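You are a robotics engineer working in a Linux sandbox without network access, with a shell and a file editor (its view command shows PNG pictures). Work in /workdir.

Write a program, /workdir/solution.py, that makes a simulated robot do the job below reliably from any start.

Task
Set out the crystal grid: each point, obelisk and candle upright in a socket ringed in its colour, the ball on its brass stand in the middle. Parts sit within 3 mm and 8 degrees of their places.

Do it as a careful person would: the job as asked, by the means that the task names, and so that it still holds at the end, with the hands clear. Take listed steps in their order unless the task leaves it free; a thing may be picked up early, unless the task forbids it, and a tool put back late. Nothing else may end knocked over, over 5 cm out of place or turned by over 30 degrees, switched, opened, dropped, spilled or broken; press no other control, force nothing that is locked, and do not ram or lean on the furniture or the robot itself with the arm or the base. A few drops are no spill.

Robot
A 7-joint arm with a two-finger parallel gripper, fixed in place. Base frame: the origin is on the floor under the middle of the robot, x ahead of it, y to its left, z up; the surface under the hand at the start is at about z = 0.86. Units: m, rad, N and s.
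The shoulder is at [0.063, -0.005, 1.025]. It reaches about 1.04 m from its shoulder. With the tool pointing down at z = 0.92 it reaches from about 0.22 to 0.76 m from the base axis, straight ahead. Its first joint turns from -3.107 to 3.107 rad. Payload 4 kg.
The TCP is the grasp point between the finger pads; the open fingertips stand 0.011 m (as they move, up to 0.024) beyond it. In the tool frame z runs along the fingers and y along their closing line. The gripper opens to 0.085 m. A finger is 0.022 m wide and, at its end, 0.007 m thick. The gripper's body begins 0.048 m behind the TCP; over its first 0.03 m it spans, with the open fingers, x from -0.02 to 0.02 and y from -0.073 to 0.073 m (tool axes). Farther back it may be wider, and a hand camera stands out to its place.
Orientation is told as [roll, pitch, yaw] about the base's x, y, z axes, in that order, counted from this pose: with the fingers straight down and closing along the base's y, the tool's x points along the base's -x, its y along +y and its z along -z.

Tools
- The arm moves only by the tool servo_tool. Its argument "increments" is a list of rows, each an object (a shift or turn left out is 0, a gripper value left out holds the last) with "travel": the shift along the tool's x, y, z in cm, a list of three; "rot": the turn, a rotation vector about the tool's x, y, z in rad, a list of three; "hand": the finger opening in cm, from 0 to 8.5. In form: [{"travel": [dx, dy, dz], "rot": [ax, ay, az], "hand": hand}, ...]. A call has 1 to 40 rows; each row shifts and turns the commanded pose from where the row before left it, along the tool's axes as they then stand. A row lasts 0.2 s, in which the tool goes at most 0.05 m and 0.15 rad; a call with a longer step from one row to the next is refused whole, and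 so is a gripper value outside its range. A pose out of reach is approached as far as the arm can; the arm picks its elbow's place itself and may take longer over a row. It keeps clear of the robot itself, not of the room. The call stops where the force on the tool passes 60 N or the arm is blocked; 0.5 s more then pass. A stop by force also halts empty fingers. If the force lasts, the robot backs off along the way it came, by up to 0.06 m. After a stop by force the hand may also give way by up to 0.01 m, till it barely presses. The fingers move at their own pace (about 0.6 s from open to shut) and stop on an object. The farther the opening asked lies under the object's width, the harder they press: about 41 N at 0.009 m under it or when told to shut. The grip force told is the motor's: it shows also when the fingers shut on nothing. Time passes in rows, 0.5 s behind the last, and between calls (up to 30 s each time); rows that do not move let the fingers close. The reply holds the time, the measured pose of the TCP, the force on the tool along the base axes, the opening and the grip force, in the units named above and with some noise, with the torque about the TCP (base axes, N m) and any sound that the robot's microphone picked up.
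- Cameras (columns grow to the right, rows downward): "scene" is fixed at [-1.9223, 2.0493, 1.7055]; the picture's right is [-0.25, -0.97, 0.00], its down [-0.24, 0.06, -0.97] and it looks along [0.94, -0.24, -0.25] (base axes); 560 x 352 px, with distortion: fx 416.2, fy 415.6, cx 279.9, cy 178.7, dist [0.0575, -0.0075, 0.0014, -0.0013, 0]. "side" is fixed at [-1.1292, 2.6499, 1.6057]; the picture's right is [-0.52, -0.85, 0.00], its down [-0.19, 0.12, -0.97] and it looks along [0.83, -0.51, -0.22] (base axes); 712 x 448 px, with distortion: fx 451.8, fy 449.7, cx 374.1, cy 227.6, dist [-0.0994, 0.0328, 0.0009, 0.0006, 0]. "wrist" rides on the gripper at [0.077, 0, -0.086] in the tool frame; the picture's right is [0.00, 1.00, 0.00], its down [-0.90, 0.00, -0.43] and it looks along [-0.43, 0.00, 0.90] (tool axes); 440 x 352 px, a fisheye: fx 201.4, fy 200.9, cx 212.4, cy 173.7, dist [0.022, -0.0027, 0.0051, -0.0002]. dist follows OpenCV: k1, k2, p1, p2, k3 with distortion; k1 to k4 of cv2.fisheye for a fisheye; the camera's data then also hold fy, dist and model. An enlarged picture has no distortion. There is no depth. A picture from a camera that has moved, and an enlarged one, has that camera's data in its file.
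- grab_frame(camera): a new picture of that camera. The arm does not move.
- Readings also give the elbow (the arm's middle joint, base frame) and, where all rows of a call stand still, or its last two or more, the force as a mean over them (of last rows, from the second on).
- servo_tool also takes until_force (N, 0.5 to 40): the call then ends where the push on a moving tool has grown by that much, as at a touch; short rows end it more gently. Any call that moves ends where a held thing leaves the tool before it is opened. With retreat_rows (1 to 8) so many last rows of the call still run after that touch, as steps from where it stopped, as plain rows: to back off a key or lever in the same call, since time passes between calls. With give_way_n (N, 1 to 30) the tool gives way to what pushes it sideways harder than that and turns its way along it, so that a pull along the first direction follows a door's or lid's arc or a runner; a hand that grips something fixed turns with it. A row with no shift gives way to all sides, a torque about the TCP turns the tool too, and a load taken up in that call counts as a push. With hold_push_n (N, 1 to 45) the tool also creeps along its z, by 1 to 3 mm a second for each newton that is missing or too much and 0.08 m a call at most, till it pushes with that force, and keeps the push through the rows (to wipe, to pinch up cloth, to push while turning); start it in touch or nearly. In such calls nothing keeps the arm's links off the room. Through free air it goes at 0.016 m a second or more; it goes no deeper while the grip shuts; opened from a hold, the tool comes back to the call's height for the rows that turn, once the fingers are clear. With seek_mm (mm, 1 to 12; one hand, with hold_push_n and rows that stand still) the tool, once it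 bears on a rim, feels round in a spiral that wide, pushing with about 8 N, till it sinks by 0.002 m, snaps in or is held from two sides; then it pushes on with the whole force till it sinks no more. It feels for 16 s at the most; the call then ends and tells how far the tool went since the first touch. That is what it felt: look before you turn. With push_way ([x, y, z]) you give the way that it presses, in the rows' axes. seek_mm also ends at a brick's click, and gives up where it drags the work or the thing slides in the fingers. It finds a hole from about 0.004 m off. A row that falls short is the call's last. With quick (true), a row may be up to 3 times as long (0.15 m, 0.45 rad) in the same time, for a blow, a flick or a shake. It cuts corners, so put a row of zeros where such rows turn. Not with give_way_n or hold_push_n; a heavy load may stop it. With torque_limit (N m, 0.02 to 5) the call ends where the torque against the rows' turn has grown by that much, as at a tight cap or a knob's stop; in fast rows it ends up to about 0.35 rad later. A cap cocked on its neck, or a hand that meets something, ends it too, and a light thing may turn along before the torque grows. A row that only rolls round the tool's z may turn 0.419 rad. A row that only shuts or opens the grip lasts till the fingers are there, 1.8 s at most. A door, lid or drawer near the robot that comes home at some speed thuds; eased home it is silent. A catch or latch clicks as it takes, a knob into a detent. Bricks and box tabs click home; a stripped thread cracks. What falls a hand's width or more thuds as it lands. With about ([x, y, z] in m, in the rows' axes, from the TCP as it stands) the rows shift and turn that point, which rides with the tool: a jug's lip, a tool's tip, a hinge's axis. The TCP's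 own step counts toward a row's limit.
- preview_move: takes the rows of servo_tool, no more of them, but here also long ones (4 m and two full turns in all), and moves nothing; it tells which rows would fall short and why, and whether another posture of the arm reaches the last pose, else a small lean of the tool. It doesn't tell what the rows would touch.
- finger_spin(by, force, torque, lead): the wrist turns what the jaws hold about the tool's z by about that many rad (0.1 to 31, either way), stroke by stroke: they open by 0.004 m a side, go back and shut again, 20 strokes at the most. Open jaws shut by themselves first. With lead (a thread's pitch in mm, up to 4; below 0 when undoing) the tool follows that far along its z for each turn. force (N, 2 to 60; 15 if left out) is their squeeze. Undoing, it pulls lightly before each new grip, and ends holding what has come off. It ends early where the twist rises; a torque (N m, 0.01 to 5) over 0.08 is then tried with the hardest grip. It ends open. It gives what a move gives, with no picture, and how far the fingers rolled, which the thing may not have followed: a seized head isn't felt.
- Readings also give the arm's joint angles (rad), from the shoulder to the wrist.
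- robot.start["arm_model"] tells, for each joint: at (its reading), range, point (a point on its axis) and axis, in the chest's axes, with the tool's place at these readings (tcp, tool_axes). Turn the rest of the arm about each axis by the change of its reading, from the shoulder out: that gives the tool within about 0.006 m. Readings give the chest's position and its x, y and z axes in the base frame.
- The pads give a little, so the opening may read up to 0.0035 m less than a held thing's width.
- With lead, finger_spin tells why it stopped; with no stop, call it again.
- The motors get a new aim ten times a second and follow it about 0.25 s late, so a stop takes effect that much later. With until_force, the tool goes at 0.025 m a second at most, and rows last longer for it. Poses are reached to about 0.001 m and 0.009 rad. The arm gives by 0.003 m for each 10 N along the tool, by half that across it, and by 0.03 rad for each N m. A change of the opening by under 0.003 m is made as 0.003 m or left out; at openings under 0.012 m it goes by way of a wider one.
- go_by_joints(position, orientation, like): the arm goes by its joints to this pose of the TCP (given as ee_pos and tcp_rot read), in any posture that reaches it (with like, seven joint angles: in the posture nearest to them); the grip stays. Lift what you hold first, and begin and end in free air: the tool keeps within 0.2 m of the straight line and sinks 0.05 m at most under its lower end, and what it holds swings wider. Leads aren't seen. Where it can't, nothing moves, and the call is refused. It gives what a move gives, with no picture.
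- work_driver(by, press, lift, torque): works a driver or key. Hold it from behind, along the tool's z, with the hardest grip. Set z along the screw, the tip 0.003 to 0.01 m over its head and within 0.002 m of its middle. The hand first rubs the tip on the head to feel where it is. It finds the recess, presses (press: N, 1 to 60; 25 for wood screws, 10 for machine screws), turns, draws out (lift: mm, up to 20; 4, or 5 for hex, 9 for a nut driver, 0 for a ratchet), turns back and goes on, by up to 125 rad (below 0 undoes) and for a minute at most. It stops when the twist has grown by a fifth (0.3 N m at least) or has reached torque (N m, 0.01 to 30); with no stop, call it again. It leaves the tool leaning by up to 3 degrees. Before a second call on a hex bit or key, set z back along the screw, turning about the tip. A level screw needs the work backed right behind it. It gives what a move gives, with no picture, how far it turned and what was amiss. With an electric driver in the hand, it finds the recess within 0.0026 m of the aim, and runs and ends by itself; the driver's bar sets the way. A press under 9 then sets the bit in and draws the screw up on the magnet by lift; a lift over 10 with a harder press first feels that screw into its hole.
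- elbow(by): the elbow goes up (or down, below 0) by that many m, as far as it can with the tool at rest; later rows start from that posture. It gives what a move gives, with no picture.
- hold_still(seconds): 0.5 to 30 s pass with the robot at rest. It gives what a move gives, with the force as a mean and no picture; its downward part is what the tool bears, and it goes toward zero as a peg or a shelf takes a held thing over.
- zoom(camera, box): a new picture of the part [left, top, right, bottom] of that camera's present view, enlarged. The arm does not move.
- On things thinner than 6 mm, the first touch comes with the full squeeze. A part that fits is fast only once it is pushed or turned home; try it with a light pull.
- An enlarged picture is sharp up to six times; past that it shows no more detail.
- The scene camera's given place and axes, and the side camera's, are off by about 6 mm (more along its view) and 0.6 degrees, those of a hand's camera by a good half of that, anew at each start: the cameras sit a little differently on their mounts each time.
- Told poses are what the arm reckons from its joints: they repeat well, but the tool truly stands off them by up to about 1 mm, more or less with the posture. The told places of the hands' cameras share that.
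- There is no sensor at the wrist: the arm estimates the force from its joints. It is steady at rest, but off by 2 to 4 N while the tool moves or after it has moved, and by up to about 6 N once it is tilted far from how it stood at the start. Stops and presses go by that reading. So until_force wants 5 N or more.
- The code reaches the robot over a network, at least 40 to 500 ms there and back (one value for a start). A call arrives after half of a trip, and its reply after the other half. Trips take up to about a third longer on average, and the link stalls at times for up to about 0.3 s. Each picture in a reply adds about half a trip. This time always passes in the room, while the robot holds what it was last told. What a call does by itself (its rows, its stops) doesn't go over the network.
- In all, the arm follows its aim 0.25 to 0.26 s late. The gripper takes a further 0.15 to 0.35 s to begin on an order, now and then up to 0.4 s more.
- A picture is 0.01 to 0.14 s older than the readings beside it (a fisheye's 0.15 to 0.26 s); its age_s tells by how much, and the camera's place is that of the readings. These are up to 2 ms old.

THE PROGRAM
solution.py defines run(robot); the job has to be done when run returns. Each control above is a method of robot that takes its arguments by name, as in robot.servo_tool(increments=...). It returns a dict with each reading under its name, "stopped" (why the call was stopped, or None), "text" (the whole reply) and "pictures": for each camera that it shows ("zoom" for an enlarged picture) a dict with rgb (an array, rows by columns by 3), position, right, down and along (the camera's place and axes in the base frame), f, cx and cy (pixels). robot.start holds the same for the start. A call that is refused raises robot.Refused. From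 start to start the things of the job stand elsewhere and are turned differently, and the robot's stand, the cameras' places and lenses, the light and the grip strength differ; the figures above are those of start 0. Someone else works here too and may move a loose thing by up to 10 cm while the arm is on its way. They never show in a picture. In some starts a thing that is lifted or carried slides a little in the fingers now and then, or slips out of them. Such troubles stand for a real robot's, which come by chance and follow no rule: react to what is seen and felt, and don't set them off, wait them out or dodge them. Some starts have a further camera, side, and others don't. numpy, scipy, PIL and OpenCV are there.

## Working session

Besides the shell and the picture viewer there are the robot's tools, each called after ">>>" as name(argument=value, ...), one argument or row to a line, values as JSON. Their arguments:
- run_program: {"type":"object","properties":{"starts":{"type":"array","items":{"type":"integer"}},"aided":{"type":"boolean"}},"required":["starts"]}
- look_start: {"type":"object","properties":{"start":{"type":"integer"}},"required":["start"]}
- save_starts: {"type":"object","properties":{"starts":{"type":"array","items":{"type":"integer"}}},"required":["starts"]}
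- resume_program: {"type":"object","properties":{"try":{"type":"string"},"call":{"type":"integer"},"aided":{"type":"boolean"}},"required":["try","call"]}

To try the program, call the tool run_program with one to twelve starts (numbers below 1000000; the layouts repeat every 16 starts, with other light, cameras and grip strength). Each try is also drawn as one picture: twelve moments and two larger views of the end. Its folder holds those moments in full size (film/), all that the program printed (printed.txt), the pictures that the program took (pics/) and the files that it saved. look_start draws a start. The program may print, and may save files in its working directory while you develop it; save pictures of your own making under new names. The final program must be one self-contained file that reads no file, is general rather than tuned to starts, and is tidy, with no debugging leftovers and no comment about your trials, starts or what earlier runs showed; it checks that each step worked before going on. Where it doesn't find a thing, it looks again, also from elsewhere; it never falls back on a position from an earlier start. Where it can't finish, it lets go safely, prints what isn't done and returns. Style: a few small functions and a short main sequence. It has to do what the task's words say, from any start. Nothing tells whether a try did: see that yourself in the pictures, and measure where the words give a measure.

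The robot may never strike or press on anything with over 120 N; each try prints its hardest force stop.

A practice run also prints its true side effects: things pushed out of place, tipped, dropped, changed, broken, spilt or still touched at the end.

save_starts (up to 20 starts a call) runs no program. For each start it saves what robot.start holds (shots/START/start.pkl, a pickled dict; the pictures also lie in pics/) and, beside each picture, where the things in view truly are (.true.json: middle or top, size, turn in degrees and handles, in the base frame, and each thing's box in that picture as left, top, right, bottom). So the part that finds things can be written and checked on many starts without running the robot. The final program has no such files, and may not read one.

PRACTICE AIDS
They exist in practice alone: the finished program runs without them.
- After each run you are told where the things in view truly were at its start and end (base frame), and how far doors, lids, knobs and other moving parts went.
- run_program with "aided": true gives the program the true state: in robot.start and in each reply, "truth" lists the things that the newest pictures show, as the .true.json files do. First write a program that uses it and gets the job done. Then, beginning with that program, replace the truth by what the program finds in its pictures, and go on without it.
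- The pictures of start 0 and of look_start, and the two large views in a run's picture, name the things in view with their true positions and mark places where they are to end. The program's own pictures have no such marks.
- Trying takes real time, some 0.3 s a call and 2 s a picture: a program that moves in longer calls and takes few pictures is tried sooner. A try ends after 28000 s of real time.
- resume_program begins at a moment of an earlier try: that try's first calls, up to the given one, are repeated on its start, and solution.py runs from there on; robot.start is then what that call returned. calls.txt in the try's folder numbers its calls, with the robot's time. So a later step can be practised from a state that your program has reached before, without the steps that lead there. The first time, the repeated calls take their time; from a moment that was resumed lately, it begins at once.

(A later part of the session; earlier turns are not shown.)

View /workdir/v/m.png

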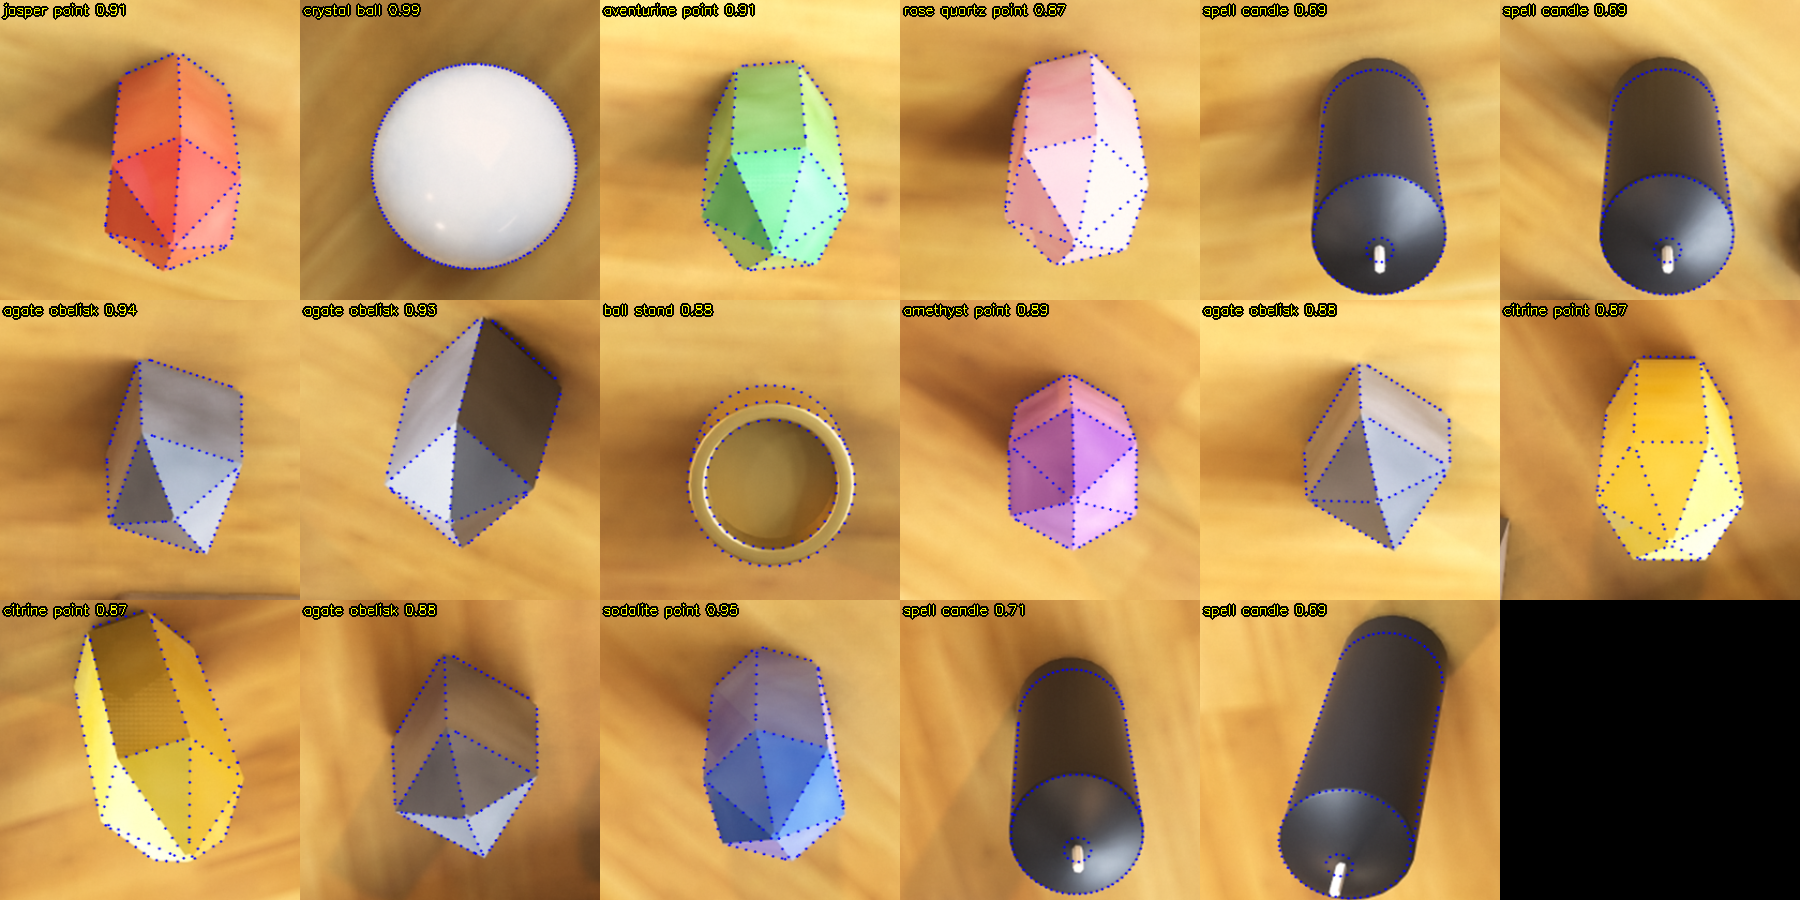

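```bash
cd /workdir && ls && ls runs && cat src/a_geom.py src/b_view.py src/c_board.py
```

```text
collect.py
data.py
dev.py
dump.py
exp1.py
mont.py
pics
runs
shots
solution.py
src
start0
t1.py
t2.py
t3.py
t4.py
t5.py
t6.py
util.py
v
002_start0
003_start0
004_start0
005_start2
005_start6
005_start7
006_start0
006_start1
006_start10
006_start3
006_start4
006_start5
006_start6
006_start7
"""Sets out the crystal grid: points, obelisks and candles in their sockets, the ball on its stand.

All seeing is done with enlarged pictures of the hand camera, by fitting the known shapes to their
edges.  The rings of the board calibrate that camera.  Units: m, rad, N; poses are 4 x 4 matrices.
"""
from dataclasses import dataclass, field

import cv2
import numpy as np
from scipy import ndimage
from scipy.optimize import least_squares, linear_sum_assignment
from scipy.spatial.transform import Rotation

UP = np.array([0.0, 0.0, 1.0])


# ---------------------------------------------------------------- geometry

def rot_z(angle):
    c, s = np.cos(angle), np.sin(angle)
    return np.array([[c, -s, 0], [s, c, 0], [0, 0, 1]])


def rot_y(angle):
    c, s = np.cos(angle), np.sin(angle)
    return np.array([[c, 0, s], [0, 1, 0], [-s, 0, c]])


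def wrap(angle):
    return (angle + np.pi) % (2 * np.pi) - np.pi


def make_pose(place, turn=np.eye(3)):
    pose = np.eye(4)
    pose[:3, :3], pose[:3, 3] = turn, place
    return pose


def shifted(pose, by):
    return make_pose(pose[:3, 3] + by, pose[:3, :3])


def step_pose(six):
    """The pose for a shift and a rotation vector."""
    return make_pose(six[:3], cv2.Rodrigues(np.asarray(six[3:], float))[0])


def apply(pose, points):
    return points @ pose[:3, :3].T + pose[:3, 3]


def turn_between(a, b):
    """The rotation vector from pose a to pose b, in a's axes."""
    return Rotation.from_matrix(a[:3, :3].T @ b[:3, :3]).as_rotvec()


def ring(radius, count, z=0.0, phase=0.0):
    angle = phase + np.arange(count) * 2 * np.pi / count
    return np.stack([radius * np.cos(angle), radius * np.sin(angle), np.full(count, z)], 1)


def grid_shifts(reach, step):
    """Level shifts on a grid, out to reach."""
    count = int(round(reach / step))
    shifts = step * np.mgrid[-count:count + 1, -count:count + 1, 0:1].reshape(3, -1).T
    return shifts[np.linalg.norm(shifts, axis=1) <= reach + step / 2]


def unit(vectors):
    return vectors / (np.linalg.norm(vectors, axis=-1, keepdims=True) + 1e-12)


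# ---------------------------------------------------------------- pictures

def sample(image, pixels):
    """The image's values at the given (column, row) places, which may have any leading shape."""
    flat = np.asarray(pixels, np.float32).reshape(-1, 2)
    padded = np.zeros((-(-len(flat) // 1024) * 1024 or 1024, 2), np.float32)
    padded[:len(flat)] = flat
    got = cv2.remap(image, padded.reshape(-1, 1024, 2), None, cv2.INTER_LINEAR, borderMode=cv2.BORDER_REPLICATE)
    return got.reshape(len(padded), -1)[:len(flat)].reshape(pixels.shape[:-1] + image.shape[2:])


def camera_pose(picture):
    axes = np.array([picture["right"], picture["down"], picture["along"]]).T
    return make_pose(picture["position"], Rotation.from_matrix(axes).as_matrix())


class View:
    """An enlarged picture with its pinhole camera; hidden marks the pixels that show the fingers."""

    def __init__(self, picture, correction=np.eye(4)):
        self.rgb = picture["rgb"].astype(np.float32)
        self.told = camera_pose(picture)
        self.pose = self.told @ correction
        self.f, self.centre = picture["f"], np.array([picture["cx"], picture["cy"]]) - 0.5
        self.hidden = np.zeros(self.rgb.shape[:2], np.float32)
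        self.tones = self.whitened()
        self.edge_maps = {}

    def whitened(self):
        """The colours, mixed so that wood grain, shade and noise count little and alike."""
        soft = cv2.GaussianBlur(self.rgb, (0, 0), 1.0)
        steps = np.concatenate([(soft[2::3, ::3] - soft[:-2:3, ::3]).reshape(-1, 3),
                                (soft[::3, 2::3] - soft[::3, :-2:3]).reshape(-1, 3)]) / 2
        size = np.linalg.norm(steps, axis=1)
        steps = steps[size <= np.percentile(size, 80)]
        values, axes = np.linalg.eigh(steps.T @ steps / len(steps))
        return (self.rgb @ (axes / np.sqrt(values + 0.15 * values[-1] + 0.05))).astype(np.float32)

    def edge_map(self, blur):
        """Edge strength from 0 to 1 and doubled edge direction, as a vector for each pixel."""
        if blur not in self.edge_maps:
            soft = cv2.GaussianBlur(self.tones, (0, 0), max(0.8, 0.5 * blur))
            gx, gy = (cv2.Sobel(soft, cv2.CV_32F, dx, 1 - dx, scale=1 / 8) for dx in (1, 0))
            xx, yy, xy = (gx * gx).sum(2), (gy * gy).sum(2), (gx * gy).sum(2)
            edges = np.stack([xx - yy, 2 * xy], 2) / (xx + yy + 16 / max(1, 0.5 * blur))[..., None]
            self.edge_maps[blur] = cv2.GaussianBlur(edges, (0, 0), max(0.5, 0.7 * blur))
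        return self.edge_maps[blur]

    @property
    def eye(self):
        return self.pose[:3, 3]

    def project(self, points, pose=None):
        pose = self.pose if pose is None else pose
        local = (points - pose[:3, 3]) @ pose[:3, :3]
        return local[..., :2] / np.maximum(local[..., 2:], 1e-3) * self.f + self.centre

    def scale(self, point):
        """Pixels for each metre at that point."""
        return self.f / max((point - self.eye) @ self.pose[:3, 2], 1e-3)

    def shows(self, pixels, border=2):
        rows, columns = self.hidden.shape
        inside = ((pixels > border) & (pixels < np.array([columns, rows]) - 1 - border)).all(-1)
        return inside & (sample(self.hidden, pixels) < 0.5)

    def trace(self, points, tangents):
        """Pixels and normals in the picture for points on edges."""
        pixels = self.project(points)
        along = unit(self.project(points + 1e-4 * tangents) - pixels)
        return pixels, np.stack([along[..., 1], -along[..., 0]], -1)

    def edge_support(self, pixels, normals, blur):
        """How well the picture's edges run with these: 1 is perfect, and chance gives 0."""
        edges = sample(self.edge_map(blur), pixels)
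        nx, ny = normals[..., 0], normals[..., 1]
        return edges[..., 0] * (nx * nx - ny * ny) + edges[..., 1] * 2 * nx * ny

    def nearest_edges(self, pixels, normals, reach):
        """The places of the best edges within reach pixels across these, and a weight for each."""
        offsets = np.arange(-np.ceil(reach) - 3, np.ceil(reach) + 3.1, 0.5)
        along = np.stack([-normals[:, 1], normals[:, 0]], 1)
        lines = pixels[:, None] + offsets[:, None] * normals[:, None]
        profile = sum(sample(self.tones, lines + side * along[:, None]) for side in (-1.5, 0, 1.5)) / 3
        strength = 2 * np.linalg.norm(ndimage.gaussian_filter1d(profile, 1.8, axis=1, order=1), axis=2)
        before, here, after = strength[:, :-2], strength[:, 1:-1], strength[:, 2:]
        nearness = np.exp(-0.5 * (offsets[1:-1] / reach) ** 2) * (abs(offsets[1:-1]) <= reach)
        merit = (here >= before) & (here > after)
        merit = merit * np.sqrt(here) * nearness
        at = np.arange(len(pixels)), merit.argmax(1)
        curve = np.minimum(before[at] - 2 * here[at] + after[at], -1e-6)
        offset = offsets[1:-1][at[1]] + 0.25 * np.clip((before[at] - after[at]) / curve, -1, 1)
        weight = (merit[at] > 0) * here[at] ** 2 / (here[at] ** 2 + 25) * self.shows(pixels, reach)
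        return pixels + offset[:, None] * normals, weight


def plan_view(view, image, corner, shape, cell, z):
    """The image of a view laid onto a level grid (rows along x), and where the view shows that grid."""
    to_plane = np.array([[0, cell, corner[0]], [cell, 0, corner[1]], [0, 0, z]]) - np.outer(view.eye, UP)
    lens = np.array([[view.f, 0, view.centre[0]], [0, view.f, view.centre[1]], [0, 0, 1]])
    warp = lens @ view.pose[:3, :3].T @ to_plane
    flags = cv2.INTER_LINEAR | cv2.WARP_INVERSE_MAP
    rows, columns = np.ogrid[:shape[0], :shape[1]]
    ahead = warp[2, 0] * columns + warp[2, 1] * rows + warp[2, 2] > 0
    shown = cv2.warpPerspective(1 - view.hidden, warp, shape[::-1], flags=flags) > 0.99
    return cv2.warpPerspective(image, warp, shape[::-1], flags=flags, borderMode=cv2.BORDER_REPLICATE), shown & ahead


# ---------------------------------------------------------------- the board

BOARD_RADIUS, BOARD_THICKNESS = 0.129, 0.020
RING_RADII = (0.0155, 0.0213)
SOCKETS = np.vstack([ring(0.052, 6), ring(0.104, 6), np.zeros((1, 3))])


def ring_edges(board, count=24):
    """Points and tangents on both edges of all the coloured rings."""
    points = SOCKETS[:, None] + np.vstack([ring(radius, count) for radius in RING_RADII])
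    tangents = np.tile(ring(1, count, phase=np.pi / 2), (2 * len(SOCKETS), 1))
    return apply(board, points.reshape(-1, 3)), tangents @ board[:3, :3].T


def spot_board(view, z):
    """The pose at which the pattern of rings best fits one picture."""
    cell, size = 0.002, 600
    corner = view.eye[:2] - cell * size / 2
    colours, shown = plan_view(view, view.rgb, corner, (size, size), cell, z)
    distance = cell * np.hypot(*np.mgrid[-14:15, -14:15])
    band, around = abs(distance - 0.0184) < 0.0025, abs(distance - 0.0245) < 0.002
    contrast = cv2.filter2D(colours, -1, band / band.sum() - around / around.sum())
    rings = np.minimum(np.linalg.norm(contrast, axis=2), 60) * shown
    best = (-1, None)
    for yaw in np.radians(np.arange(0, 60, 2)):
        steps = np.round(SOCKETS @ rot_z(yaw).T / cell).astype(int)
        total = sum(np.roll(rings, (-dx, -dy), (0, 1)) for dx, dy, _ in steps)
        at = np.unravel_index(total.argmax(), total.shape)
        if total[at] > best[0]:
            best = total[at], make_pose([*(corner + cell * np.array(at)), z], rot_z(yaw))
    return best[1]


def match_rings(view, board, reach):
    """Ring edges as points of the board, with the pixels, normals and weights they are seen at."""
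    pixels, normals = view.trace(*ring_edges(board, 48))
    found, weight = view.nearest_edges(pixels, normals, max(1.5, reach * view.scale(board[:3, 3])))
    seen = weight > 0.3
    return ring_edges(np.eye(4), 48)[0][seen], found[seen], normals[seen], weight[seen]


def ring_misfit(view, board, matches, camera=None):
    points, found, normals, weight = matches
    return ((view.project(apply(board, points), camera) - found) * normals).sum(1) * weight


def moved_board(board, change):
    return board @ make_pose(change[:3], rot_z(change[3]))


def fit_board(view, board, search=0.012):
    """The board's pose as this picture shows it, and how well the rings in sight bear it out."""
    points, tangents = ring_edges(board)
    shifts = grid_shifts(search, 0.001)
    pixels, normals = view.project(points + shifts[:, None]), view.trace(points, tangents)[1]
    blur = max(1, round(0.001 * view.scale(board[:3, 3])))
    board = shifted(board, shifts[(view.edge_support(pixels, normals, blur) * view.shows(pixels)).sum(1).argmax()])
    for reach in (0.0028, 0.0015, 0.0007):
        matches = match_rings(view, board, reach)
        if len(matches[0]) < 30:
            return board, 0.0
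        loose = np.array([0.01, 0.01, 0.003, 0.05])
        fit = least_squares(lambda x: np.r_[ring_misfit(view, moved_board(board, x * loose), matches), x],
                            np.zeros(4), loss="cauchy", f_scale=max(0.5, 0.3 * reach * view.scale(board[:3, 3])))
        board = moved_board(board, fit.x * loose)
    pixels, normals = view.trace(*ring_edges(board, 48))
    return board, float(view.edge_support(pixels, normals, 1)[view.shows(pixels)].mean())


def calibrate(views, board):
    """The board's pose and the correction of the camera's told pose that make all views agree."""
    matches = [match_rings(view, fit_board(view, board)[0], 0.0007) for view in views]
    loose = np.array([0.03, 0.03, 0.01, 0.2, 0.003, 0.003, 0.006, 0.007, 0.007, 0.007])

    def misfit(x):
        pose, correction = moved_board(board, x[:4] * loose[:4]), step_pose(x[4:] * loose[4:])
        errors = [ring_misfit(view, pose, m, view.told @ correction) / np.sqrt(len(m[0]) + 1)
                  for view, m in zip(views, matches)]
        return np.r_[np.concatenate(errors) / 0.15, x]

    x = least_squares(misfit, np.zeros(10)).x * loose
    return moved_board(board, x[:4]), step_pose(x[4:])
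```

```bash
cd /workdir && cat src/d_shapes.py src/e_find.py && cat dev.py data.py collect.py util.py
```

```text
# ---------------------------------------------------------------- the shapes of the parts

ROUND = 40


class Solid:
    """A convex body with that many sides round its z axis; the profile lists (half width, height)."""

    def __init__(self, sides, profile):
        loops = [ring(half / np.cos(np.pi / sides), sides, z, -np.pi / sides) for half, z in profile]
        self.corners = np.vstack(loops)
        walls = [np.cross(np.roll(low, -1, 0) - low, high - low) for low, high in zip(loops, loops[1:])]
        self.normals = unit(np.vstack(walls + [-UP, UP]))
        self.levels = (self.normals * np.vstack(loops[:-1] + [loops[0][0], loops[-1][0]])).sum(1)
        bottom, top, edges = len(self.normals) - 2, len(self.normals) - 1, []
        for row, side in np.ndindex(len(loops), sides):
            here, last = row * sides + side, row == len(loops) - 1
            edges.append((here, row * sides + (side + 1) % sides, here - sides if row else bottom,
                          top if last else here))
            if not last:
                edges.append((here, here + sides, here, row * sides + (side - 1) % sides))
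        edges = np.array(edges)
        self.ends, self.faces = self.corners[edges[:, :2]], edges[:, 2:]
        self.sharp = self.normals[self.faces].prod(1).sum(1) < 0.95

    def edges_from(self, eye):
        """The edges seen from there, and for each whether it belongs to the outline."""
        facing = (self.normals @ eye > self.levels)[self.faces].sum(1)
        seen = (facing == 1) | ((facing == 2) & self.sharp)
        return self.ends[seen], facing[seen] == 1

    def covers(self, points, eye):
        """Whether the body stands between the points and the eye."""
        height, rate = points @ self.normals.T - self.levels + 2e-4, (eye - points) @ self.normals.T
        crossing = -height / np.where(abs(rate) < 1e-9, 1e-9, rate)
        return np.where(rate < 0, crossing, 0).max(1).clip(0) < np.where(rate >= 0, crossing, 1).min(1)


def loop_edges(points):
    return np.stack([points, np.roll(points, -1, 0)], 1)


@dataclass(frozen=True, eq=False)
class Shape:
    """A kind of part.  Its origin is the middle of its foot, and a flat side faces along its x."""
    name: str
    solids: tuple
    sides: int        # 0 for a round part
    width: float      # where the fingers take it
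    height: float
    middle: float     # the height of its centre of mass
    depth: float      # how far its foot sinks under the top of the board
    hold: tuple       # the lowest and highest place for the fingers
    lean: float = 0.0  # how far its axis dips when it lies

    @property
    def radius(self):
        return self.width / 2 / (np.cos(np.pi / self.sides) if self.sides else 1)

    @property
    def corners(self):
        return np.vstack([solid.corners for solid in self.solids])

    def edges_from(self, eye):
        if self.name == "ball":
            away = self.middle * UP - eye
            squeeze = self.radius ** 2 / (away @ away)
            across = np.linalg.svd(away[None])[2][1:]
            rim = self.middle * UP - squeeze * away + ring(self.radius * np.sqrt(1 - squeeze), ROUND)[:, :2] @ across
            return loop_edges(rim), np.ones(ROUND, bool)
        found = [solid.edges_from(eye) for solid in self.solids]
        if self.name == "stand" and eye[2] > self.height:
            found.append((loop_edges(ring(CUP_RADIUS, ROUND, self.height)), np.zeros(ROUND, bool)))
        return np.vstack([ends for ends, _ in found]), np.concatenate([outer for _, outer in found])

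    def edge_points(self, pose, eye, count):
        """Points and tangents spread over the edges seen from the eye, and which lie on the outline."""
        eye = apply(np.linalg.inv(pose), eye)
        ends, outer = self.edges_from(eye)
        spans = ends[:, 1] - ends[:, 0]
        lengths = np.linalg.norm(np.cross(spans, unit(ends[:, 0] - eye)), axis=1)
        marks = (np.arange(count) + 0.5) / count * lengths.sum()
        which = np.searchsorted(lengths.cumsum(), marks)
        share = 1 - (lengths.cumsum()[which] - marks) / lengths[which]
        points = ends[which, 0] + spans[which] * np.clip(share, 0.1, 0.9)[:, None]
        keep = np.ones(count, bool)
        for solid in self.solids if len(self.solids) > 1 else ():
            keep &= ~solid.covers(points, eye)
        return apply(pose, points[keep]), unit(spans[which][keep]) @ pose[:3, :3].T, outer[which][keep]

    def resting(self, place, heading, lying=False):
        """Its pose upright or on its side, with its centre of mass over that place of a level surface."""
        turn = rot_z(heading) @ (rot_y(np.pi / 2 + self.lean) if lying else np.eye(3))
        origin = place - turn[:, 2] * self.middle
        origin[2] = place[2] - (self.corners @ turn[2]).min()
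        return make_pose(origin, turn)


CUP_RADIUS = 0.011
POINT = Shape("point", (Solid(6, [(0.010, 0), (0.010, 0.044), (0.0003, 0.0595)]),),
              6, 0.020, 0.060, 0.025, 0.014, (0.0, 0.044))
OBELISK = Shape("obelisk", (Solid(4, [(0.010, 0), (0.0085, 0.035), (0.0003, 0.0455)]),),
                4, 0.020, 0.046, 0.019, 0.014, (0.0, 0.035), lean=0.04)
CANDLE = Shape("candle", (Solid(ROUND, [(0.0099, 0), (0.0099, 0.058), (0.0008, 0.063)]),),
               0, 0.020, 0.069, 0.030, 0.014, (0.0, 0.058))
STAND = Shape("stand", (Solid(ROUND, [(0.014, 0.010), (0.014, 0.033)]), Solid(ROUND, [(0.006, 0), (0.006, 0.010)])),
              0, 0.028, 0.033, 0.019, 0.010, (0.010, 0.033))
BALL = Shape("ball", (Solid(12, [(0.018 * np.sin(a), 0.018 * (1 - np.cos(a))) for a in np.linspace(0.01, 3.13, 7)]),),
             0, 0.036, 0.036, 0.018, 0.0, (0.018, 0.018))


def support(shape, pose, views, blur=1):
    """How well the views bear out that shape at that pose: 1 is perfect, and chance gives 0."""
    total = count = 0.0
    for view in views:
        points, tangents, outer = shape.edge_points(pose, view.eye, 120)
        pixels, normals = view.trace(points, tangents)
        weight = view.shows(pixels) * np.where(outer, 1.0, 0.5)
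        total, count = total + view.edge_support(pixels, normals, blur) @ weight, count + weight.sum()
    return total / max(count, 30)


def refine(shape, pose, views, frame, loose, reaches=(0.002, 0.001, 0.0005, 0.0004)):
    """Fits the pose to the edges.  It may move along and turn about the frame's axes by about loose."""
    loose, into, x = np.asarray(loose, float), np.linalg.inv(frame), np.zeros(6)

    def moved(change):
        return frame @ step_pose(change * loose) @ into @ pose

    for reach in reaches:
        now, rows, gaps, weights = moved(x), [], [], []
        nudges = [moved(x + 1e-3 * e) @ np.linalg.inv(now) for e in np.eye(6)]
        for view in views:
            points, tangents, outer = shape.edge_points(now, view.eye, 200)
            pixels, normals = view.trace(points, tangents)
            scale = view.scale(now[:3, 3])
            pixel_reach = max(1.5, reach * scale)
            found, weight = view.nearest_edges(pixels, normals, pixel_reach)
            rows.append(np.stack([((view.project(apply(n, points)) - pixels) * normals).sum(1) * 1e3
                                  for n in nudges], 1) / pixel_reach)
            gaps.append(((found - pixels) * normals).sum(1) / pixel_reach)
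            weights.append(weight * np.where(outer, 1.0, 0.5))
        rows, gaps, weights, step = np.vstack(rows), np.concatenate(gaps), np.concatenate(weights), np.zeros(6)
        for _ in range(5):
            trust = weights / (1 + ((gaps - rows @ step) / 0.35) ** 2)
            step = np.linalg.solve(rows.T * trust @ rows + np.eye(6), rows.T * trust @ gaps - x)
        x = x + step
    return moved(x)


def best_shift(shape, pose, views, shifts, step):
    """The pose moved by the one of the shifts that the views bear out best, and that support."""
    total, count = np.zeros(len(shifts)), np.full(len(shifts), 15.0)
    for view in views:
        points, tangents, outer = shape.edge_points(pose, view.eye, 48)
        pixels, normals = view.project(points + shifts[:, None]), view.trace(points, tangents)[1]
        blur = int(np.clip(round(0.7 * step * view.scale(pose[:3, 3])), 1, 6))
        weight = view.shows(pixels) * np.where(outer, 1.0, 0.4)
        total, count = total + (view.edge_support(pixels, normals, blur) * weight).sum(1), count + weight.sum(1)
    best = (total / count).argmax()
    return shifted(pose, shifts[best]), total[best] / count[best]


def settle(shape, pose, views, search):
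    """The best pose of a resting part within search of the given one, and its support."""
    centre, lying = apply(pose, shape.middle * UP), pose[2, 2] < 0.5
    turns = np.arange(0, 2 * np.pi / shape.sides - 0.01, 0.13) if shape.sides else [0.0]
    if lying:
        turns = np.linspace(-0.24, 0.24, 5)
    step = max(0.001, search / 12)
    starts = [best_shift(shape, make_pose(centre, rot_z(turn)) @ make_pose(-centre) @ pose, views,
                         grid_shifts(search, step), step) for turn in turns]
    spin = 0.3 if lying or shape.sides else 0.0
    fits = [refine(shape, start, views, make_pose(apply(start, shape.middle * UP)), [0.005, 0.005, 0, 0, 0, spin])
            for start, _ in sorted(starts, key=lambda s: -s[1])[:2]]
    return max(((fit, support(shape, fit, views)) for fit in fits), key=lambda f: f[1])


# ---------------------------------------------------------------- finding things in a set of views

def views_of(views, point, most=5):
    """The views that show a point, the nearest first."""
    showing = [view for view in views if view.shows(view.project(point), 8) and (point - view.eye) @ view.pose[:3, 2] > 0]
    return sorted(showing, key=lambda view: np.linalg.norm(view.eye - point))[:most]


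def busy_places(views, centre, reach, z, tile=0.03):
    """The middles of the tiles round centre on which the views agree that there are edges."""
    cell = tile / 6
    size = 6 * int(np.ceil(2 * reach / tile))
    corner = centre[:2] - cell * size / 2
    total, count = np.zeros((size, size)), np.zeros((size, size))
    for view in views:
        edges = cv2.GaussianBlur(np.linalg.norm(view.edge_map(1), axis=2), (0, 0), 0.006 * view.f / (view.eye[2] - z))
        edges, shown = plan_view(view, edges, corner, (size, size), cell, z + 0.02)
        total, count = total + edges * shown, count + shown
    busy = (total / (count + 0.3)).reshape(size // 6, 6, size // 6, 6).max((1, 3))
    places = corner + tile * np.argwhere(busy > BUSY) + 2.5 * cell
    return [np.array([x, y, z]) for x, y in places if np.hypot(x - centre[0], y - centre[1]) < reach]

BUSY = 0.2
def sightings(views, places, shapes, lying):
    """Resting parts of these shapes on the tiles, as (support, shape, pose), the best first."""
    shifts = 0.0025 * np.mgrid[-6:6, -6:6, 0:1].reshape(3, -1).T + [0.00125, 0.00125, 0]
    rough = []
    for place in places:
        near = views_of(views, place + 0.02 * UP, 4)
        for shape in shapes if near else ():
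            headings = np.arange(0, 2 * np.pi / shape.sides - 0.01, 0.53) if shape.sides else [0.0]
            if lying:
                headings = np.arange(16) * np.pi / 8
            pose, score = max((best_shift(shape, shape.resting(place, heading, lying), near, shifts, 0.0025)
                               for heading in headings), key=lambda f: f[1])
            rough.append((score, shape, pose))
    found = []
    for score, shape, pose in rough:
        near = views_of(views, apply(pose, shape.middle * UP))
        if score > 0.22 and near:
            pose, fine = settle(shape, pose, near, 0.003)
            found.append((fine, shape, pose, score))
    return sorted(found, key=lambda f: -f[0])

import glob
for f in sorted(glob.glob('/workdir/src/[a-z]_*.py')):
    exec(compile(open(f).read(),f,'exec'))
import pickle,time,sys
from mont import mont
np.set_printoptions(precision=4,suppress=True,linewidth=160)
from dev import *
import os
def dataset(run):
    f=f'runs/{run}/cal.pkl'
    D=pickle.load(open(f'runs/{run}/out.pkl','rb')); d=D['shots']
    if not os.path.exists(f):
        vs=[View(x['pic']) for x in d if x['tag']=='board']
        b=fit_board(vs[1],spot_board(vs[1],0.88))[0]
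        pickle.dump(calibrate(vs,b),open(f,'wb'))
    D['board'],D['corr']=pickle.load(open(f,'rb'))
    return D
RUNS=['006_start%d'%s for s in (0,1,3,4,5,6,7,10)]
def shape_of(n): return {'point':POINT,'obelisk':OBELISK,'candle':CANDLE,'stand':STAND,'ball':BALL}.get(n.split()[-1])
def draw(v,items,im=None):
    im=np.ascontiguousarray(v.rgb.astype(np.uint8)[...,::-1]) if im is None else im
    for sh,pose in items:
        for u in v.project(sh.edge_points(pose,v.eye,150)[0]):
            if abs(u).max()<5000: cv2.circle(im,(int(round(u[0]*8)),int(round(u[1]*8))),6,(255,0,0),-1,cv2.LINE_AA,3)
    return im
def closeups(r):
    D=dataset(r); z=D['board'][2,3]-0.02; out=[]
    for x in D['shots']:
        if ':' not in x['tag']: continue
        tag,name=x['tag'].split(':'); v=View(x['pic'],D['corr'])
        c=[t for t in D['truth'] if t['name']==name]
        t=min(c,key=lambda t:np.linalg.norm(v.project(np.array(t['centre']))-220))
        if np.linalg.norm(v.project(np.array(t['centre']))-220)>120 or t['tilt']>20: continue
        out.append((tag,name,v,t,z))
    return out
import numpy as np, pickle, cv2
from scipy.spatial.transform import Rotation as Rot
DOWN=np.diag([-1.,1,-1])
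def rz(a): return Rot.from_euler('z',a).as_matrix()
def ry(a): return Rot.from_euler('y',a).as_matrix()
def wrap(a): return (a+np.pi)%(2*np.pi)-np.pi
def tool(head,tilt=0.):
    "camera side points along head, and is raised by tilt"
    return rz(head+np.pi)@ry(tilt)@DOWN
def proj(c,P):
    d=(np.atleast_2d(P)-c['position'])@np.array([c['right'],c['down'],c['along']]).T
    K=np.array([[c['f'],0,c['cx']],[0,c.get('fy',c['f']),c['cy']],[0,0,1]])
    if c.get('model')=='fisheye': return cv2.fisheye.projectPoints(d[None],np.zeros(3),np.zeros(3),K,c['dist'])[0][0]
    return cv2.projectPoints(d,np.zeros(3),np.zeros(3),K,c.get('dist'))[0][:,0]
S=np.array([0.06,0,1.025]); U,F,H=0.4208,0.3143,0.3095
def posture(p,R):
    w=p-H*R[:,2]-S; d=np.linalg.norm(w)
    q1=np.arctan2(w[1],w[0]); dd=min(d,U+F-1e-4)
    q4=np.arccos((dd*dd-U*U-F*F)/(2*U*F))
    q2=np.arctan2(np.hypot(w[0],w[1]),w[2])-np.arctan2(F*np.sin(q4),U+F*np.cos(q4))
    a,b,c=Rot.from_matrix((rz(q1)@ry(q2+q4)).T@R@rz(np.pi)).as_euler('ZYZ')
    if abs(a)>np.pi/2: a,b,c=wrap(a+np.pi),-b,wrap(c+np.pi)
    return np.array([q1,q2,0,q4,-a,b,-c]),d
def turn_of(q): return rz(q[0])@ry(q[1]+q[3])@rz(-q[4])@ry(q[5])@rz(np.pi-q[6])
class Arm:
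    def __init__(s,robot):
        s.r=robot; s.take(robot.start); s.p,s.R=s.mp,s.mR
    def take(s,r):
        s.last=r; s.mp=np.array(r['ee_pos']); s.mR=Rot.from_euler('xyz',r['tcp_rot']).as_matrix()@DOWN
    def joints(s,p,R):
        s.take(s.r.go_by_joints(position=list(p),orientation=list(Rot.from_matrix(R@DOWN).as_euler('xyz')),like=list(posture(p,R)[0])))
        s.p,s.R=p,R
    def run(s,poses,hand=None):
        rows=[]
        for p,R in poses:
            row={'travel':list(s.R.T@(p-s.p)*100),'rot':list(Rot.from_matrix(s.R.T@R).as_rotvec())}
            if hand is not None: row['hand']=hand
            rows.append(row); s.p,s.R=p,R
        for i in range(0,len(rows),40): s.take(s.r.servo_tool(increments=rows[i:i+40]))
        e=np.linalg.norm(s.mp-s.p); a=Rot.from_matrix(s.mR.T@s.R).magnitude()
        if e>0.003 or a>0.03:
            print('OFF',e,a,s.p,s.last['joint angles'],s.last['stopped']); s.p,s.R=s.mp,s.mR
    def go(s,p,R,hand=None):
        p=np.array(p,float)
        q0,q1=posture(s.p,s.R)[0],posture(p,R)[0]
        n=1
        while True:
            ps=[(s.p+(p-s.p)*t,turn_of(q0+(q1-q0)*t)) for t in np.linspace(0,1,n+1)]
            if np.linalg.norm(p-s.p)/n<0.04 and max(Rot.from_matrix(a[1].T@b[1]).magnitude() for a,b in zip(ps,ps[1:]))<0.14: break
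            n+=1
        s.run(ps[1:]+[ps[-1]]*2,hand)

def run(robot):
    a=Arm(robot); out=[]; truth={}
    def snap(tag,box=None):
        r=robot.grab_frame(camera='wrist') if box is None else robot.zoom(camera='wrist',box=[int(b) for b in box])
        for t in r['truth']: truth[t['name'],tuple(t['centre'])]=t
        out.append(dict(tag=tag,pic=list(r['pictures'].values())[0],truth=r['truth'],p=a.mp,R=a.mR,opening=a.last['opening'],box=box)); return out[-1]['pic']
    az=np.arctan2(a.p[1],a.p[0]-0.06)
    def polar(r,az,z): return np.array([0.06+r*np.cos(az),r*np.sin(az),z])
    a.joints(polar(0.45,az,1.15),tool(az,0.1)); a.go(a.p,a.R)
    K=dict(robot.start['pictures']['wrist']); K.update(position=np.array([0.077,0,-0.086]),right=np.array([0,1.,0]),down=np.array([-.903,0,-.429]),along=np.array([-.429,0,.903]))
    def at(tag,P,h):
        u,v=proj(K,(np.array(P)-a.mp)@a.mR)[0]
        snap(tag,[max(0,u-h),max(0,v-h),min(440,u+h),min(352,v+h)])
    res=[]
    for box in ([20,10,230,205],[107,0,317,205],[195,10,405,205]):
        v=View(snap('first',box)); res.append(fit_board(v,spot_board(v,0.88)))
        pix=v.project(apply(res[-1][0],SOCKETS)); print(res[-1][0][:3,3],res[-1][1],v.shows(pix).sum())
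        res[-1]=(res[-1][0],res[-1][1]*v.shows(pix).sum())
    board=max(res,key=lambda r:r[1])[0]; B=board[:3,3]
    az=np.arctan2(B[1],B[0]-0.06)
    for w,tilt,h in ((0,0.45,0.13),(-1.3,0,0.20),(-2.5,-0.35,0.16),(2.5,0.0,0.10),(1.3,0.2,0.11)):
        R=tool(az+w,tilt); 
        cam=np.array([0.077,0,-0.086]); ray=R@np.array([-0.2,0,0.98])
        p=B+ray*(h+0.086)/ray[2]-R@cam
        while posture(p,R)[1]>0.71: p=p-0.01*np.array([np.cos(az),np.sin(az),0])
        a.go(p,R); at('board',B,75)
    # the table's long way is taken as the tangent at the board
    yaw=np.arctan2(board[1,0],board[0,0]); 
    cand=yaw+np.arange(6)*np.pi/3+np.pi/2
    out_dir=[t for t in truth.values() if t['name'] in('stand block','grid board','cork ring')][0]['yaw']*np.pi/180+np.pi/2
    o=np.array([np.cos(out_dir),np.sin(out_dir),0]); l=np.array([-o[1],o[0],0])
    for dr,tilt,ds in ((-0.13,0.2,np.linspace(0.36,-0.36,7)),(0.0,0.15,np.linspace(-0.3,0.3,6))):
        for d in ds:
            p=B+o*dr+l*d; p[2]=1.07
            h=np.arctan2(p[1],p[0]-0.06); h=out_dir+0.4*wrap(h-out_dir); t=tilt
            while posture(p,tool(h,t))[1]>0.71: p=p-0.01*o; t+=0.02
            a.go(p,tool(h,t))
            snap('survey',[107,5,317,205])
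    things=[t for t in truth.values() if t['name'].split()[-1] in ('point','obelisk','candle','stand','ball')]
    things.sort(key=lambda t:np.arctan2(t['centre'][1],t['centre'][0]))
    rng=np.random.default_rng(int(abs(B[0])*1e4))
    for t in things:
        P=np.array(t['centre']); az=np.arctan2(P[1],P[0]-0.06)
        for k in range(200):
            tilt=0.01*k*(k>20)*0.5; R=tool(az+rng.uniform(-1.3,1.3)*(1 if k<20 else 0.4),tilt)
            p=np.array([P[0],P[1],0.90])-0.10*R[:,2]; p[2]=max(p[2],1.0)
            if posture(p,R)[1]<0.71: break
        a.go(p,R,hand=4.5); at('close:'+t['name'],P,32)
        if 'stand' in t['name'] or 'citrine' in t['name'] or rng.random()<0.25:
            p2=p-0.05*np.array([np.cos(az),np.sin(az),0]); p2[2]=0.99
            R=tool(az+rng.choice([-2.4,2.4]),0)
            if posture(p2,R)[1]<0.71:
                a.go(p2,R,hand=8.5); at('side:'+t['name'],P,30)
    a.go(polar(0.45,az,1.1),tool(az))
    pickle.dump(dict(shots=out,truth=list(truth.values())),open('out.pkl','wb'))
import numpy as np, cv2, json
def load(path):
    path=path[:-4] if path.endswith('.png') else path
    c=json.load(open(path+'.json'))
    c={k:(np.array(v) if isinstance(v,list) else v) for k,v in c.items()}
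    c['rgb']=cv2.imread(path+'.png')[...,::-1].copy()
    return c
def proj(c,P):
    d=(np.atleast_2d(P)-c['position'])@np.array([c['right'],c['down'],c['along']]).T
    K=np.array([[c['f'],0,c['cx']],[0,c.get('fy',c['f']),c['cy']],[0,0,1]])
    if c.get('model')=='fisheye': return cv2.fisheye.projectPoints(d[None],np.zeros(3),np.zeros(3),K,c['dist'])[0][0]
    return cv2.projectPoints(d,np.zeros(3),np.zeros(3),K,c.get('dist'))[0][:,0]
def ortho(c,ctr,yaw,half,res):
    n=int(2*half/res); g=(np.arange(n)-n/2)*res
    X,Y=np.meshgrid(g,-g)
    cs,sn=np.cos(yaw),np.sin(yaw)
    P=np.stack([ctr[0]+cs*X-sn*Y,ctr[1]+sn*X+cs*Y,np.full_like(X,ctr[2])],-1)
    uv=proj(c,P.reshape(-1,3)).reshape(n,n,2).astype(np.float32)
    return cv2.remap(c['rgb'],uv[...,0],uv[...,1],cv2.INTER_CUBIC)
```

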